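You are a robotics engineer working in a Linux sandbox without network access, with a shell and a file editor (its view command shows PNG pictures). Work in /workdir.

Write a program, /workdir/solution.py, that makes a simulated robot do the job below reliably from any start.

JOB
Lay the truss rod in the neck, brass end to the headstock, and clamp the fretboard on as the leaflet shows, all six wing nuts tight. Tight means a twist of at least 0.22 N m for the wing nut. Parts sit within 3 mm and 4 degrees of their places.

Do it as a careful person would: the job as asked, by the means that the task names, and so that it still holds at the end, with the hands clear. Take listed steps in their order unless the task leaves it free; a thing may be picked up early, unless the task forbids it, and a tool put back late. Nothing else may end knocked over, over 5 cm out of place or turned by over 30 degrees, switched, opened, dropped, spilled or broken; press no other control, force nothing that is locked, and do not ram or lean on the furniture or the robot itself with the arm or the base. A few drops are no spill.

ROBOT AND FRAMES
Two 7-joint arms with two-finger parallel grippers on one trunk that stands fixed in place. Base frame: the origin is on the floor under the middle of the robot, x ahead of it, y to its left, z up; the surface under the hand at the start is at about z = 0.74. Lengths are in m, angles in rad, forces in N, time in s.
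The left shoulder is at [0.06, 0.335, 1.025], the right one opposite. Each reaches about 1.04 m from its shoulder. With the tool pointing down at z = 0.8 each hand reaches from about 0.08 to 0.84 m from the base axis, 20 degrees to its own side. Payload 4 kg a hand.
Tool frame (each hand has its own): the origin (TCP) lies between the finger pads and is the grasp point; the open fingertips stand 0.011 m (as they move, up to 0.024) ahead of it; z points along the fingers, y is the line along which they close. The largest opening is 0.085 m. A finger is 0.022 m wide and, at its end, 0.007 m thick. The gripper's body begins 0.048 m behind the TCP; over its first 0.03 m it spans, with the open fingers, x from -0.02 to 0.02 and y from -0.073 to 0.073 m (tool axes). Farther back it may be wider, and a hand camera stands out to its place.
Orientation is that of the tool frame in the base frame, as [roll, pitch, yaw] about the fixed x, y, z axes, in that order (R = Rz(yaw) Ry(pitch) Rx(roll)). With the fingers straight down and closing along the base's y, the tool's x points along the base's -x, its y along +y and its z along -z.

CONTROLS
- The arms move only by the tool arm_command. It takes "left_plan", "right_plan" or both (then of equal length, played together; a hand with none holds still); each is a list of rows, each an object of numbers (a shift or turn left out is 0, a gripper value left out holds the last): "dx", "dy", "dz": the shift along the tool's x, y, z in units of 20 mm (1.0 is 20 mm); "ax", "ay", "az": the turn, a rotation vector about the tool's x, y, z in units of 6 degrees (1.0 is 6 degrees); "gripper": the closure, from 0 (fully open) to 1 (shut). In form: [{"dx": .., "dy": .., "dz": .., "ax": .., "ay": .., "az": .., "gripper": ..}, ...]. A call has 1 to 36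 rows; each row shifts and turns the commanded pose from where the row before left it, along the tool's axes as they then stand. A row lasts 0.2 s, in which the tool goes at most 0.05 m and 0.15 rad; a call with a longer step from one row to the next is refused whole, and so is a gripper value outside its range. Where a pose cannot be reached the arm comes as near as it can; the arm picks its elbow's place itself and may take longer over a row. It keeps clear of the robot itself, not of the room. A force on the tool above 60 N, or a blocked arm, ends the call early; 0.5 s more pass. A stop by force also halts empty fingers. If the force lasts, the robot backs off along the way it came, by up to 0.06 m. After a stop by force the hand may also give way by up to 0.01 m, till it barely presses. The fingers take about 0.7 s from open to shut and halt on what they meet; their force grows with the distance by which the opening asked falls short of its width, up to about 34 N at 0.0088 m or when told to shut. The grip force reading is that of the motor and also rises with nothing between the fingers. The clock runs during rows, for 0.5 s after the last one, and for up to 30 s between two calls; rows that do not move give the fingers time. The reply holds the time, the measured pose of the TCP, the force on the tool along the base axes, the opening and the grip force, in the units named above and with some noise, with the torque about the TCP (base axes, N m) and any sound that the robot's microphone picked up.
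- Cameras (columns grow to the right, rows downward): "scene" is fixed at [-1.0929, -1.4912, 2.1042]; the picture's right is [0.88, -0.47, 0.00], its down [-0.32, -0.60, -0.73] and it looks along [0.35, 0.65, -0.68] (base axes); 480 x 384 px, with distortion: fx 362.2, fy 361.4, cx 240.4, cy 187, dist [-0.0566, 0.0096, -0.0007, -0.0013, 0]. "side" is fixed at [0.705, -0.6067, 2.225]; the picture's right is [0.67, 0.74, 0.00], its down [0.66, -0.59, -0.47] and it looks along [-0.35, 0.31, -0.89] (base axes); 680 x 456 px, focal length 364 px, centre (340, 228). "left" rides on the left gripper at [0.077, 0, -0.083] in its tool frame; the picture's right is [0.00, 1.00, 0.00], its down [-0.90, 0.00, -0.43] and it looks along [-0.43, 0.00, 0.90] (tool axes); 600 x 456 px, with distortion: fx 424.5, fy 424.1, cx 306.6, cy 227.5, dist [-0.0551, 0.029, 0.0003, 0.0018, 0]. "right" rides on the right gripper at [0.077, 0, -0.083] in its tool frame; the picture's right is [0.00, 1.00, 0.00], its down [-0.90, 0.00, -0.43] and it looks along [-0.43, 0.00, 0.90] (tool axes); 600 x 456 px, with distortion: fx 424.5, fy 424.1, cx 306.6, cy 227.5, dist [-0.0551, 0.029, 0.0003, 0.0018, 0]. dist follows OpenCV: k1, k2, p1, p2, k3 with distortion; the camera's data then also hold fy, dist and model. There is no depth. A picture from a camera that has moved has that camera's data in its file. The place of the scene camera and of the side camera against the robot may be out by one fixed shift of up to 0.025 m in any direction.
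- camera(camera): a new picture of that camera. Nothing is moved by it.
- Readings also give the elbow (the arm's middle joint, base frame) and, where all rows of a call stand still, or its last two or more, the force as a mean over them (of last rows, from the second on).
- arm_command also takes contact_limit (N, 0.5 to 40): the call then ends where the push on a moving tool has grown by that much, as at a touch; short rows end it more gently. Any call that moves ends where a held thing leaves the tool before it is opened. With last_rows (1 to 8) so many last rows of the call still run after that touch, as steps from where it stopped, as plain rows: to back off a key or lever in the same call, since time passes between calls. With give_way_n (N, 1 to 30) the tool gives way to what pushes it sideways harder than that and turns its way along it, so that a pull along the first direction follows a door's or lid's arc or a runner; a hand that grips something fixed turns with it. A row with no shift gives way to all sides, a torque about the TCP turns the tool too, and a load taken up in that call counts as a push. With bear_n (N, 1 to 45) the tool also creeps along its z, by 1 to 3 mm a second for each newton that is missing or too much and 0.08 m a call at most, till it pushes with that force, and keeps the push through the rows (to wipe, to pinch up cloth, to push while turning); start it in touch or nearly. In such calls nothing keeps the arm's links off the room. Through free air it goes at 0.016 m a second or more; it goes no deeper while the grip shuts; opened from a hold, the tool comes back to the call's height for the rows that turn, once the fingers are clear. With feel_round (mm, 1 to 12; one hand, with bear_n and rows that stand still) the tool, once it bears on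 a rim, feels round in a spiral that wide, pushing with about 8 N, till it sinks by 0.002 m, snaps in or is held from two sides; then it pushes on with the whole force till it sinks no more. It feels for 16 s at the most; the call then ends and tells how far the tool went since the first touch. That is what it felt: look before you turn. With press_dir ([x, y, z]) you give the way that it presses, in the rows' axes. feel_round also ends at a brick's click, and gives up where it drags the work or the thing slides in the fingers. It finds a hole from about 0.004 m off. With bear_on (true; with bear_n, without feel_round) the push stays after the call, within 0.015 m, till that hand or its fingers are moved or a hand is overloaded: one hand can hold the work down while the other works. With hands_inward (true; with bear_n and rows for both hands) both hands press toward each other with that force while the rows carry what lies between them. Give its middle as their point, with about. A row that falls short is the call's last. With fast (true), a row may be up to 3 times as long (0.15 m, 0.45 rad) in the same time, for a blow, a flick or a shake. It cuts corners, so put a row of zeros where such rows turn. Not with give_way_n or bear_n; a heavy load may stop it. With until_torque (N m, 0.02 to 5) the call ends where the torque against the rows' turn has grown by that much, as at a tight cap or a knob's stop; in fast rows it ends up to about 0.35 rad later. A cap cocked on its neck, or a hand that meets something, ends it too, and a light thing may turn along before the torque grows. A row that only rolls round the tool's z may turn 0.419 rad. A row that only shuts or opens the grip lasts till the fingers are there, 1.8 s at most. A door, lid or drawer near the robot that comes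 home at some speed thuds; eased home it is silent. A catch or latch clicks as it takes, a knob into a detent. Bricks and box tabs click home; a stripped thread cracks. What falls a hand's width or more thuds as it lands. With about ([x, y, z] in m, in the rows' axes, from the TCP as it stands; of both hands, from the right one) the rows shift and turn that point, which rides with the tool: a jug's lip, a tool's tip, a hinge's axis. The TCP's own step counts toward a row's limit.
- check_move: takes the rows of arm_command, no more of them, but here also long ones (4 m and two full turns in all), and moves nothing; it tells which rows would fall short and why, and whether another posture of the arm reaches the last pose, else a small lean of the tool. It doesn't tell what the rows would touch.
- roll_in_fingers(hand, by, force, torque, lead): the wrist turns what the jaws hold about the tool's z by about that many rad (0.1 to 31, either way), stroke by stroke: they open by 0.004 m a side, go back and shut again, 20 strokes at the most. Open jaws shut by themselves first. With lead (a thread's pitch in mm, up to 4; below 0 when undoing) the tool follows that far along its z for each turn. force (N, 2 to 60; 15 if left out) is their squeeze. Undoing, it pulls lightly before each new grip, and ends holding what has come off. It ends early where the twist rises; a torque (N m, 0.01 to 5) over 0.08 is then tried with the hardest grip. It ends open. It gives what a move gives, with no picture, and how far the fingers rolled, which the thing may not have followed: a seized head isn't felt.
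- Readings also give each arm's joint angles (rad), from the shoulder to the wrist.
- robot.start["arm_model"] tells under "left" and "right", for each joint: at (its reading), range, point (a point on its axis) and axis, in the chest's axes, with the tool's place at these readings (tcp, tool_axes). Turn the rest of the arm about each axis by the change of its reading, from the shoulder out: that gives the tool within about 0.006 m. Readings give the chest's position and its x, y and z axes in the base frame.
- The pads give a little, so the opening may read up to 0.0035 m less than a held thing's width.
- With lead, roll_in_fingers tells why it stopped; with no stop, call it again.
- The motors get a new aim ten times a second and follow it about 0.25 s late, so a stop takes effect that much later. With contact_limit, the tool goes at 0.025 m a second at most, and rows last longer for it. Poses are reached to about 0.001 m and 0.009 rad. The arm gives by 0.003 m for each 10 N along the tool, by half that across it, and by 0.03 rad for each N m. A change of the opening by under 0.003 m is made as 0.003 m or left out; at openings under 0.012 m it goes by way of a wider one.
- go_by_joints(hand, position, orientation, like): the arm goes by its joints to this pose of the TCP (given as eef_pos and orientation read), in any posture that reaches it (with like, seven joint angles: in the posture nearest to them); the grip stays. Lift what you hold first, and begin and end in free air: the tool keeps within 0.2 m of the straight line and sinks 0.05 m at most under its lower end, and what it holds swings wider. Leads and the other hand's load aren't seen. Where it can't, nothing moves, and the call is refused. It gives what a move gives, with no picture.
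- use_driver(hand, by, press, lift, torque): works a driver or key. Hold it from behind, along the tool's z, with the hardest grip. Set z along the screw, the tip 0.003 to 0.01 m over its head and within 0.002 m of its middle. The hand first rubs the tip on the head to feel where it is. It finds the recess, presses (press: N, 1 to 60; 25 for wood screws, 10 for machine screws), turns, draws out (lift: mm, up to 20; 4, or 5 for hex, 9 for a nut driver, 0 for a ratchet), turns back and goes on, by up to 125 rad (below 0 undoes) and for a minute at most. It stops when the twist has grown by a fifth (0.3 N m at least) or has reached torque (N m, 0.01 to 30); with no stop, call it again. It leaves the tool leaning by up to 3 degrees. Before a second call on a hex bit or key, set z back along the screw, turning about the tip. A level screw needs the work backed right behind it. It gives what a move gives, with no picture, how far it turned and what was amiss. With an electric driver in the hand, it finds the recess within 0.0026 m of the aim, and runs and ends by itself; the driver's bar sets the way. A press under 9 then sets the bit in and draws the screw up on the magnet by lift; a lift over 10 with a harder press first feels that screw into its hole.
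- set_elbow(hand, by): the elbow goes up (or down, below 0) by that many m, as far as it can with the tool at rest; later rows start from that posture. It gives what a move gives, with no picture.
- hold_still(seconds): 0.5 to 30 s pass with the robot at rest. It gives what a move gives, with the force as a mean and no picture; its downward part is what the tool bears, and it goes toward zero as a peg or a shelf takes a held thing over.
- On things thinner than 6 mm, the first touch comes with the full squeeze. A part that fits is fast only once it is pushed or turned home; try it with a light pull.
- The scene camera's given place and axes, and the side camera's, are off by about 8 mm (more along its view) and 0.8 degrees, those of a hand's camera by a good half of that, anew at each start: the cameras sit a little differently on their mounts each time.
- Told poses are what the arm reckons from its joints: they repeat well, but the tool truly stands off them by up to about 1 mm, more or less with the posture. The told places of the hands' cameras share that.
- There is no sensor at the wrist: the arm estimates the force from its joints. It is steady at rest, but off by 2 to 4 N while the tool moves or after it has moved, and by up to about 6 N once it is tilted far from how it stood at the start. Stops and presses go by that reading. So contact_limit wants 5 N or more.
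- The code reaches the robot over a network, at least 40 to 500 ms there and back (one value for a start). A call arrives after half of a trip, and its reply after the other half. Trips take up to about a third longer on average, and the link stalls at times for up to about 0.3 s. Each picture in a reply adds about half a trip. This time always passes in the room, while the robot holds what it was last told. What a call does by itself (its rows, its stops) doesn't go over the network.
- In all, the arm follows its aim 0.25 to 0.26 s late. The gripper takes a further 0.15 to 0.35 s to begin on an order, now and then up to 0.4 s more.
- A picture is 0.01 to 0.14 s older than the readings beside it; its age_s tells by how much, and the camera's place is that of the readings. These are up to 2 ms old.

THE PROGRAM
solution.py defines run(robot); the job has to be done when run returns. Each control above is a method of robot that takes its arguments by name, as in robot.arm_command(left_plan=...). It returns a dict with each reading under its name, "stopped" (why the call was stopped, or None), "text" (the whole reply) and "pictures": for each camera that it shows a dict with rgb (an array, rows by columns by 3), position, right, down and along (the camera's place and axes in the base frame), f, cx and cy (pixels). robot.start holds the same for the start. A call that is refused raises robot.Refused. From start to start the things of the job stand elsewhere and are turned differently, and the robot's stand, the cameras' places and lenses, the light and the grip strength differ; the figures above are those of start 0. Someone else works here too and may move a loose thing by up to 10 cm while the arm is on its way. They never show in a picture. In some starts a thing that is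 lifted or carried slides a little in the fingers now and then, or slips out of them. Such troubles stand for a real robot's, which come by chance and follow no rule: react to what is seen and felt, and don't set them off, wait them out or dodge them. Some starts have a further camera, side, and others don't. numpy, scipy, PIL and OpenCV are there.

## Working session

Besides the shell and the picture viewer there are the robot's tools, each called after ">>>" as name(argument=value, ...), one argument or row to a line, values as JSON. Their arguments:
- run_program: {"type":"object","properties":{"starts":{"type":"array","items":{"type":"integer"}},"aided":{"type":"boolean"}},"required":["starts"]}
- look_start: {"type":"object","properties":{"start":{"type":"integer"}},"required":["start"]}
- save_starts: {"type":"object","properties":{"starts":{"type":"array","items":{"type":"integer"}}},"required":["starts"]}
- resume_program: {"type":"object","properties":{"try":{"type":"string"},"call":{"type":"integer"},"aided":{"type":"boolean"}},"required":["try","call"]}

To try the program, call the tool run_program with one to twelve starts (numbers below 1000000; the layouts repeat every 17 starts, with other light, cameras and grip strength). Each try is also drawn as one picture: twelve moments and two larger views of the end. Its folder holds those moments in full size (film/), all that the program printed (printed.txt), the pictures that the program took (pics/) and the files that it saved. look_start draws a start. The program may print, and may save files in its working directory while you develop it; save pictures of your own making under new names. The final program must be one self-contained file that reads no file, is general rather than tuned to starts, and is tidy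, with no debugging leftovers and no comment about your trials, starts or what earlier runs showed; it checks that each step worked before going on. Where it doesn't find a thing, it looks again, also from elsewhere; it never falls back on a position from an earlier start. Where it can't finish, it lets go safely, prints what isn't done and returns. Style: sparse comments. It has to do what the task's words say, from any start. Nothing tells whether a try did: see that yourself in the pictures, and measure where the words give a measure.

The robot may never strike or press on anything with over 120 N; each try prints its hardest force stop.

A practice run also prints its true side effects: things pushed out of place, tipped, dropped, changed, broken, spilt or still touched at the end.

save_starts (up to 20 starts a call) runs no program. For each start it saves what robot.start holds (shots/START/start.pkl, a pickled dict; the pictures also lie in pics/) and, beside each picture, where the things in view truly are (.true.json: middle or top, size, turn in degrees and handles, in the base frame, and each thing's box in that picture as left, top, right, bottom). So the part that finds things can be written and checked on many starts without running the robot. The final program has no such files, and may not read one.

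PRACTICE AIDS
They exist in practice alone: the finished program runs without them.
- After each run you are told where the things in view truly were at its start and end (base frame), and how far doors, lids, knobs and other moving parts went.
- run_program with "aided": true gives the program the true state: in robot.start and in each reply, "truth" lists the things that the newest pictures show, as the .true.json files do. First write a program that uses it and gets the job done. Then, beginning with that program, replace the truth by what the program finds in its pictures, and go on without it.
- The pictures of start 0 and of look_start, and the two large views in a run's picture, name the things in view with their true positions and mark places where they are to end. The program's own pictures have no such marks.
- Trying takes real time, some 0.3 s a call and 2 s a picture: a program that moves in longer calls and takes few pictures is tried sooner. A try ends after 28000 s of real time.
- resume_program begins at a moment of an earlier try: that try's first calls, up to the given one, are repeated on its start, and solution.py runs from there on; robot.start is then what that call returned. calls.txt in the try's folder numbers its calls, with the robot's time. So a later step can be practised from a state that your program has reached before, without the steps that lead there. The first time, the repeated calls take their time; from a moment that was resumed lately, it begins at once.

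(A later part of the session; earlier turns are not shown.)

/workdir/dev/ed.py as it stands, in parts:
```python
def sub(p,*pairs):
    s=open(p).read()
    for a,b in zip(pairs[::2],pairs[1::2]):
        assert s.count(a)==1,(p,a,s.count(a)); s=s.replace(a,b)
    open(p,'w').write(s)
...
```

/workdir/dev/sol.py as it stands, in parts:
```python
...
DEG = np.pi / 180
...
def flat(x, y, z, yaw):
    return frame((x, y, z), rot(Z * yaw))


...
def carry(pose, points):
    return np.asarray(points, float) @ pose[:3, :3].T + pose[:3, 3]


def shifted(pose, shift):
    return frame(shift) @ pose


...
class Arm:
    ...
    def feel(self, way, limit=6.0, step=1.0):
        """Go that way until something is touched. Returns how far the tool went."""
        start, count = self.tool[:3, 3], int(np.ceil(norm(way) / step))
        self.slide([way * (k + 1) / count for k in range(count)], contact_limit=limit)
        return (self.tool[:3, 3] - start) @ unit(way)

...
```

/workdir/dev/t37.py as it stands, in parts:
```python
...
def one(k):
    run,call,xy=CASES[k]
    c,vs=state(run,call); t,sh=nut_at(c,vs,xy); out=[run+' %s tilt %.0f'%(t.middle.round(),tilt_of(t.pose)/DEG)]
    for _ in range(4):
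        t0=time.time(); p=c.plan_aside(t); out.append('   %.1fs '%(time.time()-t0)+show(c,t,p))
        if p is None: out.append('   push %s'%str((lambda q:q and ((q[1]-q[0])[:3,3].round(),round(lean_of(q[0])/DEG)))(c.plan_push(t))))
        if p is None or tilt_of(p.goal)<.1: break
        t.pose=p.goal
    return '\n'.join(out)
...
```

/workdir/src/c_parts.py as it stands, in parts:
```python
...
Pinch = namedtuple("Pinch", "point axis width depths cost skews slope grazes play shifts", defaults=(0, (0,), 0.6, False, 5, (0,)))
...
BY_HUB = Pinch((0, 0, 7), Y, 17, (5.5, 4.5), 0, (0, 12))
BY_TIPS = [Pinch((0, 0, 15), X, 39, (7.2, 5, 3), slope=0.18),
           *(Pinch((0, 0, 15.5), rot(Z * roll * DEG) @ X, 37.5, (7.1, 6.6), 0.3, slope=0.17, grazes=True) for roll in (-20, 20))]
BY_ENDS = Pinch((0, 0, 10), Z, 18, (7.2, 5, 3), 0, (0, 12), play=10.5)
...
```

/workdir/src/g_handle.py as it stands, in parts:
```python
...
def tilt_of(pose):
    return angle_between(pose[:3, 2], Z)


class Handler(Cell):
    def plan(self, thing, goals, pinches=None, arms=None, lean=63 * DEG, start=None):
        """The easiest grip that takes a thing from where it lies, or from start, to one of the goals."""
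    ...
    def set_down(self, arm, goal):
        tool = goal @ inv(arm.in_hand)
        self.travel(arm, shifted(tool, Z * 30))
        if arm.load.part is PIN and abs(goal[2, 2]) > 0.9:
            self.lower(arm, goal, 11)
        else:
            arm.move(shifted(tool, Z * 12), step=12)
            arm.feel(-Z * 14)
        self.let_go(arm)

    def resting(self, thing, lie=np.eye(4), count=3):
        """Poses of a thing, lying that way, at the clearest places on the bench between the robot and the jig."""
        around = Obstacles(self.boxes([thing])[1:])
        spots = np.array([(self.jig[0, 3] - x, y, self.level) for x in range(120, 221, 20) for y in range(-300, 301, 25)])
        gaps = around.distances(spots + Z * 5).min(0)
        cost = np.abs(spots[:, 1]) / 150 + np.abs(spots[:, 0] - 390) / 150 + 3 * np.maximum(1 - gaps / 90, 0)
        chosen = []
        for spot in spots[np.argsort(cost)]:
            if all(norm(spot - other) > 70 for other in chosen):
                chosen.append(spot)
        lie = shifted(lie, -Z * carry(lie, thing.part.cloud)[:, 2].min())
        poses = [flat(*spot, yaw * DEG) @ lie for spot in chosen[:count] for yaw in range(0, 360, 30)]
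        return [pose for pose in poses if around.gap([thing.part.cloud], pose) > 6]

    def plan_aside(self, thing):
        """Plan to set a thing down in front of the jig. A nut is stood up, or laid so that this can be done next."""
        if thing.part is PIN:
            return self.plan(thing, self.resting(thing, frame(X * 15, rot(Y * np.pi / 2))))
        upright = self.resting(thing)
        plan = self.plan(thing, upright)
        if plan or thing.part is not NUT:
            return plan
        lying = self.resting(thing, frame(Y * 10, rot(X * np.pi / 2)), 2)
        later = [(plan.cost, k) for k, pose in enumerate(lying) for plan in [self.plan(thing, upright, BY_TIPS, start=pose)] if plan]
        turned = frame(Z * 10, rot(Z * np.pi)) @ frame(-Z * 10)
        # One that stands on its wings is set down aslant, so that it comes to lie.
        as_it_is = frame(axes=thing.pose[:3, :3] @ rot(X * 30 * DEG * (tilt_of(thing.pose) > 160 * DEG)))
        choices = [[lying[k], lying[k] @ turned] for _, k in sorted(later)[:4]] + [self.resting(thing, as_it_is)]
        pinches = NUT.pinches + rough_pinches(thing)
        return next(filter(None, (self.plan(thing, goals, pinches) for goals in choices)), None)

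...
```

>>> resume_program(
  try="044_start41",
  call=295,
)

```text
start 41: the program ran to its end; ended at 1548 s after 440 calls; force stops 0; side effects: none; picture: runs/049_start41/film.png
truly, at the start (base frame, m): blue truss rod middle [0.74, 0.205, 0.745], turned -91.0 degrees; slotted rosewood fretboard middle [0.681, 0.29, 0.76], turned -90.0 degrees; long maple caul middle [0.686, -0.235, 0.752], turned -88.0 degrees; brass locating pin middle [0.6, -0.342, 0.766], turned -90.0 degrees; brass locating pin middle [0.6, -0.398, 0.766], turned -90.0 degrees; red clamp bar middle [0.754, -0.118, 0.746], turned -3.0 degrees; red clamp bar middle [0.839, -0.243, 0.746], turned -89.0 degrees; red clamp bar middle [0.503, -0.522, 0.746], turned -88.0 degrees; wing nut middle [0.309, -0.333, 0.748], turned 27.0 degrees; wing nut middle [0.399, -0.083, 0.748], turned 151.0 degrees; wing nut middle [0.674, -0.524, 0.748], turned -59.0 degrees; wing nut middle [0.783, -0.369, 0.748], turned 70.0 degrees; wing nut middle [0.791, -0.303, 0.748], turned 160.0 degrees; wing nut middle [0.91, -0.29, 0.748], turned -156.0 degrees; neck clamping jig middle [0.557, 0.09, 0.79], turned -90.0 degrees; fretboard rest middle [0.681, 0.29, 0.748], turned -90.0 degrees
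truly, at the end (base frame, m): slotted rosewood fretboard middle [0.556, 0.005, 0.791], turned -90.0 degrees; long maple caul middle [0.557, 0.005, 0.806], turned -90.0 degrees; red clamp bar middle [0.557, -0.145, 0.824], turned -90.0 degrees; red clamp bar middle [0.557, 0.005, 0.824], turned -90.0 degrees; red clamp bar middle [0.557, 0.155, 0.824], turned -90.0 degrees; wing nut middle [0.393, 0.109, 0.748], turned -1.0 degrees; wing nut middle [0.399, -0.083, 0.748], turned 151.0 degrees; wing nut middle [0.674, -0.524, 0.748], turned -59.0 degrees; wing nut middle [0.783, -0.369, 0.748], turned 70.0 degrees; wing nut middle [0.791, -0.303, 0.748], turned 160.0 degrees; wing nut middle [0.91, -0.29, 0.748], turned -156.0 degrees; neck clamping jig middle [0.557, 0.09, 0.79], turned -90.0 degrees; hardware board middle [0.562, 0.735, 0.75], turned -90.0 degrees; fretboard rest middle [0.681, 0.29, 0.748], turned -90.0 degrees
8.5 r54 -18:38.4/38.4/38.4 | r54 -18:38.0/38.0/38.0 | r54 -18:38.4/38.4/38.4
10 r54 -17:38.0/38.0/38.0 | r54 -19:38.0/38.0/38.0 | r54 -18:38.0/38.0/38.0
11.5 r54 -16:38.0/38.0/38.0 | r54 -17:38.0/38.0/38.0 | r54 -18:38.0/38.0/38.0
13 r54 -18:38.4/38.4/38.4 | r54 -18:38.0/38.0/38.0 | r54 -18:38.4/38.4/38.4
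14.5 r54 -18:38.4/38.4/38.4 | r54 -18:38.4/38.4/38.4 | r54 -19:38.0/38.0/38.0
15.5 r54 -17:38.0/38.0/38.0 | r54 -18:38.0/38.0/38.0 | r54 -19:38.0/38.0/38.0
```

```bash
cd /workdir; python3 - <<'E'
import sys; sys.path.insert(0,'dev')
from ed import *
sub('src/c_parts.py','Pinch((0, 0, 15), X, 39','Pinch((0, 0, 13.5), X, 39','Pinch((0, 0, 15.5), rot','Pinch((0, 0, 13), rot')
sub('src/g_handle.py','lie = shifted(lie, -Z * carry(lie, thing.part.cloud)[:, 2].min())','lie = shifted(lie, Z * (1.5 - carry(lie, thing.part.cloud)[:, 2].min()))','arm.feel(-Z * 14)','arm.feel(-Z * 16)',
'for plan in [self.plan(thing, upright, BY_TIPS, start=pose)] if plan]','\n                 for plan in [self.plan(thing, upright, BY_TIPS[1:], start=shifted(pose, -Z * 1.5) @ rolled)] if plan]',
'in enumerate(lying) \n','in enumerate(lying)\n',
'''        later = [''','''        rolled = flat(0, 0, 0, 20 * DEG)
        later = [''')
sub('dev/t37.py','t.pose=p.goal','t.pose=shifted(p.goal,-Z*1.5)@flat(0,0,0,20*DEG*(abs(tilt_of(p.goal)-np.pi/2)<.1 and abs(p.goal[2,0])<.1))')
sub('dev/t39.py','t.pose=p.goal','t.pose=shifted(p.goal,-Z*1.5)@flat(0,0,0,rng.choice([-18,20])*DEG*(abs(tilt_of(p.goal)-np.pi/2)<.1 and abs(p.goal[2,0])<.1))')
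E
python3 dev/build.py; sed -n '/def plan_aside/,/def plan_push/p' src/g_handle.py; time python3 dev/t37.py
```

```text
    def plan_aside(self, thing):
        """Plan to set a thing down in front of the jig. A nut is stood up, or laid so that this can be done next."""
        if thing.part is PIN:
            return self.plan(thing, self.resting(thing, frame(X * 15, rot(Y * np.pi / 2))))
        upright = self.resting(thing)
        plan = self.plan(thing, upright)
        if plan or thing.part is not NUT:
            return plan
        lying = self.resting(thing, frame(Y * 10, rot(X * np.pi / 2)), 2)
        rolled = flat(0, 0, 0, 20 * DEG)
        later = [(plan.cost, k) for k, pose in enumerate(lying)
                 for plan in [self.plan(thing, upright, BY_TIPS[1:], start=shifted(pose, -Z * 1.5) @ rolled)] if plan]
        turned = frame(Z * 10, rot(Z * np.pi)) @ frame(-Z * 10)
        # One that stands on its wings is set down aslant, so that it comes to lie.
        as_it_is = frame(axes=thing.pose[:3, :3] @ rot(X * 30 * DEG * (tilt_of(thing.pose) > 160 * DEG)))
        choices = [[lying[k], lying[k] @ turned] for _, k in sorted(later)[:4]] + [self.resting(thing, as_it_is)]
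        pinches = NUT.pinches + rough_pinches(thing)
        return next(filter(None, (self.plan(thing, goals, pinches) for goals in choices)), None)

    def plan_push(self, thing):
042_start18 [ 921. -142.  748.] tilt 90
   7.5s right w38 rough d[7.  4.5 3. ] lean 36 -> tilt 90 lean 36 at [397.  85.] cost 2.7
   0.6s right w38 d[7.1 6.6] lean 54 -> tilt 0 lean 36 at [397.   0.] cost 2.6
042_start20 [ 826. -186.  747.] tilt 120
   7.7s NONE
   push (array([-52., -14.,   0.]), 20)
042_start20 [ 516. -389.  757.] tilt 90
   9.2s right w21 rough d[7.  4.5 3. ] lean 20 -> tilt 90 lean 2 at [397.  85.] cost 2.1
   0.5s right w38 d[7.1 6.6] lean 54 -> tilt 0 lean 36 at [397.   0.] cost 2.6
042_start25 [808. -65. 748.] tilt 120
   7.0s right w39 rough d[4. 3.] lean 30 -> tilt 90 lean 60 at [391.   9.] cost 3.1
   0.4s right w38 d[7.1 6.6] lean 54 -> tilt 0 lean 36 at [396.   0.] cost 2.7
042_start26 [ 573. -481.  757.] tilt 90
   11.4s right w34 rough d[3.4 3. ] lean 0 -> tilt 90 lean 0 at [398.   0.] cost 1.7
   0.5s right w38 d[7.1 6.6] lean 54 -> tilt 0 lean 36 at [398.   0.] cost 2.9
042_start26 [ 488. -369.  748.] tilt 120
   7.8s NONE
   push None
042_start28 [ 886. -150.  748.] tilt 90
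   7.7s NONE
   push (array([-54.,   0.,   0.]), 35)
042_start18 [754. -60. 748.] tilt 119
   6.3s left w39 rough d[3.8 3. ] lean 20 -> tilt 90 lean 49 at [397.  85.] cost 2.7
   0.5s right w38 d[7.1 6.6] lean 54 -> tilt 0 lean 36 at [397.   0.] cost 2.6
043_start34 [ 561. -158.  748.] tilt 0
   10.1s NONE
   push None
043_start26 [398.   0. 752.] tilt 180
   16.4s right w17 rough d[7.  4.5 3. ] lean 0 -> tilt 150 lean 30 at [398.   0.] cost 1.3
   8.5s right w39 d[7.2 5.  3. ] lean 36 -> tilt 90 lean 24 at [398.  85.] cost 2.4
   0.5s right w38 d[7.1 6.6] lean 54 -> tilt 0 lean 36 at [398.   0.] cost 2.6
043_start26 [ 488. -376.  751.] tilt 145
   10.2s right w39 rough d[6.7 4.5 3. ] lean 0 -> tilt 90 lean 55 at [398. -10.] cost 3.8
   0.7s left w38 d[7.1 6.6] lean 54 -> tilt 0 lean 36 at [398.   0.] cost 2.7
043_start26 [ 573. -481.  757.] tilt 90
   11.2s right w34 rough d[3.3 3. ] lean 0 -> tilt 90 lean 0 at [398.   0.] cost 1.7
   0.5s right w38 d[7.1 6.6] lean 54 -> tilt 0 lean 36 at [398.   0.] cost 2.8
real	1m25.513s
user	2m35.740s
sys	0m1.586s
```

```bash
cd /workdir; ls; ls src dev; wc -l src/*; cat dev/build.py; cat dev/rec.py dev/go.py
```

```text
data
dev
pics
runs
shots
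solution.py
src
start0
view
dev:
build.py
cal0.pkl
ed.py
full.py
geo.py
go.py
gstat.py
gstat2.py
kin.py
lib0.py
m1.py
m10.py
m2.py
m3.py
m4.py
m5.py
m6.py
m7.py
m8.py
m9.py
mont.py
nutfits.pkl
off.py
rec.py
sol.py
t1.py
t10.py
t11.py
t12.py
t13.py
t14.py
t15.py
t16.py
t17.py
t18.py
t19.py
t2.py
t20.py
t21.py
t22.py
t23.py
t24.py
t25.py
t26.py
t27.py
t28.py
t29.py
t3.py
t30.py
t31.py
t32.py
t33.py
t34.py
t35.py
t36.py
t37.py
t38.py
t39.py
t4.py
t40.py
t41.py
t42.py
t43.py
t44.py
t45.py
t46.py
t47.py
t48.py
t49.py
t5.py
t50.py
t51.py
t6.py
t7.py
t8.py
t9.py
truths.py
vs.py
x1.py
x2.py
x3.py
x4.py
zoom.py

src:
a_geometry.py
b_views.py
c_parts.py
d_find.py
e_arm.py
f_cell.py
g_handle.py
h_job.py
  176 src/a_geometry.py
  267 src/b_views.py
  158 src/c_parts.py
  294 src/d_find.py
  224 src/e_arm.py
  244 src/f_cell.py
  326 src/g_handle.py
  237 src/h_job.py
 1926 total
import glob,sys,base64,pickle
s=''.join(open(f).read() for f in sorted(glob.glob('/workdir/src/*.py')))
open('/workdir/dev/sol.py','w').write(s)
if len(sys.argv)>1:
    if sys.argv[1]!='final':
        s+='\n\nSTATE=None\n'
        for a in sys.argv[1:]:
            if a.endswith('.pkl'):
                b=open(a,'rb').read(); s+='STATE=%r\n'%base64.b64encode(b); print('resume at call',pickle.loads(b)['calls'])
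            elif '=' in a: s+=a+'\n'
            else: s+=open('/workdir/dev/'+a).read()
    open('/workdir/solution.py','w').write(s)
import pickle,base64,time as _time
np.set_printoptions(precision=2,suppress=True,linewidth=200)
import builtins as _b
say=_b.print
def print(*a,**k):
    with open('log.txt','a') as f: _b.print(*a,file=f)
    if str(a[0]).startswith(('Setback','STOPPED','END','>')): say(*[str(x)[:110] for x in a],'[%d]'%CALLS[0])
def dump(name,views,**kw):
    pickle.dump(dict(views=[dict({k:x for k,x in v.__dict__.items() if k not in('arm','rgb')},png=cv2.imencode('.png',v.rgb)[1],arm=v.arm.name) for v in views],
      arms={v.arm.name:dict(base=v.arm.base,mount=v.arm.mount,bench_colour=v.arm.bench_colour) for v in views},**kw),open(name+'.pkl','wb'))
CHECK_COUNTS=1; CALLS=[0]; CELL=[None]; PICS=[]
_call,_look,_init=Cell.call,Arm.look,Cell.__init__
def _count(self,control,**a):
    CALLS[0]+=1; r=_call(self,control,**a)
    if r and not (('until_torque' in a or a.get('contact_limit',99)<10) and ('as much as was asked' in str(r) or 'amount asked' in str(r))): print('   [%d] stopped: %s'%(CALLS[0],str(r)[:130]))
    text=self.readings['text']
    if control=='check_move':
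        CALLS[0]+=CHECK_COUNTS-1
        if 'short' in text: print('   [%d] vetoed: %s'%(CALLS[0],text[:5]+text[text.find('('):][:100]))
    elif 'sound' in text or 'thud' in text or 'crack' in text: print('>  SOUND',[l[:100] for l in text.split('\n') if 'sound' in l or 'thud' in l or 'crack' in l])
    return r
def _seen(self):
    CALLS[0]+=1; v=_look(self); v.call=CALLS[0]
    dump('v%04d'%CALLS[0],[v],jig=self.cell.jig,things=[(t.part.name,t.pose,t.fitted) for t in self.cell.things],loads={a.name:(a.load.part.name,a.in_hand,a.tool,a.opening) for a in self.cell.arms if a.load})
    return v
Cell.call,Arm.look=_count,_seen
PARTS={p.name:p for p in globals().values() if isinstance(p,Part)} if False else None
def _parts(): return {p.name:p for p in list(globals().values()) if isinstance(p,Part)}
def _enc(x):
    if isinstance(x,Box): return ('#box',x.half,x.pose)
    if isinstance(x,Thing): return ('#thing',dict(x.__dict__,part=x.part.name))
    if isinstance(x,list): return [_enc(y) for y in x]
    return x
def _dec(x):
    if isinstance(x,list): return [_dec(y) for y in x]
    if isinstance(x,tuple) and len(x) and isinstance(x[0],str):
        if x[0]=='#box': return Box(-x[1],x[1],x[2])
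        if x[0]=='#thing':
            t=Thing(_parts()[x[1]['part']],None); t.__dict__.update(dict(x[1],part=t.part)); return t
    return x
def checkpoint(c,name):
    c.call('hold_still',seconds=0.5)
    d=dict(cell={k:_enc(v) for k,v in c.__dict__.items() if k not in('robot','readings','left','right','arms','report','surveys','offered','tried')},calls=CALLS[0],
      arms={a.name:dict({k:v for k,v in a.__dict__.items() if k not in('cell','load')},load=c.things.index(a.load) if a.load else None) for a in c.arms})
    pickle.dump(d,open('ck_%s.pkl'%name,'wb'))
def restore(cls,robot):
    d=pickle.loads(base64.b64decode(STATE)); c=cls.__new__(cls); c.robot=robot; c.readings=dict(robot.start); c.report=''
    c.__dict__.update({k:_dec(v) for k,v in d['cell'].items()}); CALLS[0]=d['calls']
    for n,a in d['arms'].items():
        arm=Arm.__new__(Arm); arm.moves=3; arm.asked=None; arm.__dict__.update(a); arm.cell=c; arm.load=None if a['load'] is None else c.things[a['load']]; setattr(c,n,arm)
    c.tried=[]; c.offered=None; c.surveys=itertools.cycle(SURVEYS[::-1])
    c.arms=(c.left,c.right); return c
def truth(c,word):
    return [(np.round(np.array(t['centre'])*1000).tolist(),t['yaw'],t['tilt'],t['foot_top_z']) for t in c.readings.get('truth',[]) if word in t['name']]
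def desc(p): return '%s yaw %.1f tilt %.1f'%(p[:3,3],heading(p)/DEG,tilt_of(p)/DEG)
_take=Handler.take
def _take2(self,thing,plan):
    g=plan.grip; tg=plan.goal@inv(g.in_hand)
    print('  [%d] take %s %s %s: width %.0f%s open %.0f lean %.0f twist %.1f stretch %.0f cost %.1f -> goal tilt %.0f lean %.0f twist %.1f'%(CALLS[0],thing.part.name,desc(thing.pose),plan.arm.name,g.pinch.width,'' if any(g.pinch is q for q in thing.part.pinches) else ' ROUGH',g.opening,lean_of(g.pose)/DEG,plan.arm.twist(g.pose),plan.arm.stretch(g.pose),plan.cost,tilt_of(plan.goal)/DEG,lean_of(tg)/DEG,plan.arm.twist(tg)),flush=True)
    _take(self,thing,plan); print('     got width %.1f'%plan.arm.opening)
Handler.take=_take2
Arm.force=property(lambda s:s.reading('ft_force'))
VERBOSE=globals().get('VERBOSE',0)
_play=Arm.play
def _play2(self,poses,opening=None,**o):
    r=_play(self,poses,opening,**o)
    if r=='the arm fell short' or VERBOSE>0:
        print('   [%d] %s rows %d %s -> %s lean %.0f miss %s joints %s F %s'%(CALLS[0],self.name,len(poses),o,self.tool[:3,3],lean_of(self.tool)/DEG,difference(self.tool,poses[-1])*[1,1,1,57,57,57],self.reading('joint angles'),self.force))
    return r
Arm.play=_play2
_attempt=Job.attempt
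def _attempt2(self,step,*a,**k):
    name=getattr(step,'func',step).__name__; self.step_no=getattr(self,'step_no',-1)
    if name not in('tighten','set_up') or self.step_no==14: checkpoint(self,'%02d'%self.step_no)
    print('## step',self.step_no,name,'call',CALLS[0],'t=%.0f'%self.readings['t'],flush=True)
    def step2():
        try: step()
        except ValueError:
            import traceback; print(traceback.format_exc()); raise
    r=_attempt(self,step2,*a,**k); self.step_no+=1; return r
Job.attempt=_attempt2
def wrap_method(cls,name,after,before=lambda *a,**k:None):
    f=getattr(cls,name)
    @functools.wraps(f)
    def g(self,*a,**k):
        b=before(self,*a,**k); r=f(self,*a,**k); after(self,b,r,*a,**k); return r
    setattr(cls,name,g)
LASTFIT=[None]
def _keep(name):
    f=globals()[name]
    def g(*a,**k):
        LASTFIT[0]=f(*a,**k); return LASTFIT[0]
    globals()[name]=g
for _n in('refine','fit_nut','fit_askew','fit_lying_pin'): _keep(_n)
_D=[1,1,1,57,57,57]
wrap_method(Arm,'feel_round',lambda s,b,r,*a,**k:print('   [%d] felt round: moved %s'%(CALLS[0],s.tool[:3,3]-b)),lambda s,*a,**k:s.tool[:3,3])
wrap_method(Cell,'unwind',lambda s,b,r,arm:print('   [%d] unwound %s %s -> %s at %s'%(CALLS[0],arm.name,b,arm.reading('joint angles'),arm.tool[:3,3].round())),lambda s,arm:arm.reading('joint angles'))
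wrap_method(Cell,'take_stock',lambda s,b,r,v:print('   [%d] stock'%CALLS[0],' '.join('%s(%.0f,%.0f,%.0f)'%(t.part.name.split()[-1][:4],*t.middle) for t in s.things if not t.fitted)))
wrap_method(Handler,'locate',lambda s,b,r,t:(not r or LASTFIT[0][1]<.7 or norm(t.middle-b)>8) and print('   [%d] locate %s %s share %.2f at %s moved %.1f'%(CALLS[0],t.part.name,r,LASTFIT[0][1],t.middle.round(),norm(t.middle-b))),lambda s,t:t.middle)
wrap_method(Handler,'fit_load',lambda s,b,r,arm,v:print('   [%d] in hand, %d views: share %.2f slid %.1f %s'%(CALLS[0],len(v),r[1],arm.load.part.apart(r[0],arm.load.pose),(difference(inv(arm.tool)@r[0],arm.in_hand)*_D).round(1))))
wrap_method(Handler,'lower',lambda s,b,r,arm,goal,e:print('   [%d] lowered %s: off %s F %s'%(CALLS[0],r,(arm.load.pose-goal)[:3,3].round(1),arm.force)))
wrap_method(Job,'seated',lambda s,b,r,t,goal,sl:print('   [%d] seated %s %s share %.2f off %.1f %s'%(CALLS[0],t.part.name,r,LASTFIT[0][1],t.part.apart(LASTFIT[0][0],goal),(difference(LASTFIT[0][0],goal)*_D).round(1))))
wrap_method(Job,'stroke',lambda s,b,r,nut,pace:(r or pace<.3) and print('   [%d] stroke: tight %s turned %.2f T %.2f opening %.1f height %.1f'%(CALLS[0],r,(b-nut.pose[2,3])/PITCH*6.28,s.nearest(nut.middle).reading('ft_torque')[2],s.nearest(nut.middle).opening,nut.pose[2,3]-s.jig[2,3]-BAR_TOP)),lambda s,nut,pace:nut.pose[2,3])
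wrap_method(Handler,'push_clear',lambda s,b,r,t:print('> push %s %s from %s to %s'%(t.part.name,r,b.round(),t.middle.round())),lambda s,t:t.middle)
wrap_method(Job,'review',lambda s,b,r,n:print('> review nut: kept %s %s share %.2f'%(n in s.things,desc(n.pose),LASTFIT[0][1])))

wrap_method(Arm,'feel',lambda s,b,r,way,*a,**k:k.get('step')==0.5 and print('     grazed after %.1f F %s'%(r,s.force)))
LAST=globals().get('LAST',99)
def run(robot):
    import traceback
    try:
        job=restore(Job,robot) if STATE else Job(robot)
        steps=list(job.steps())[getattr(job,'step_no',-1)+1:LAST+1]
        while steps and job.attempt(steps[0][1]): steps.pop(0)
        job.withdraw()
        print('END t=%.0f calls %d'%(job.readings['t'],CALLS[0]), 'NOT DONE %d'%len(steps) if steps else 'done')
    except Exception as e:
        print(traceback.format_exc()); print('STOPPED crash',repr(e))
```

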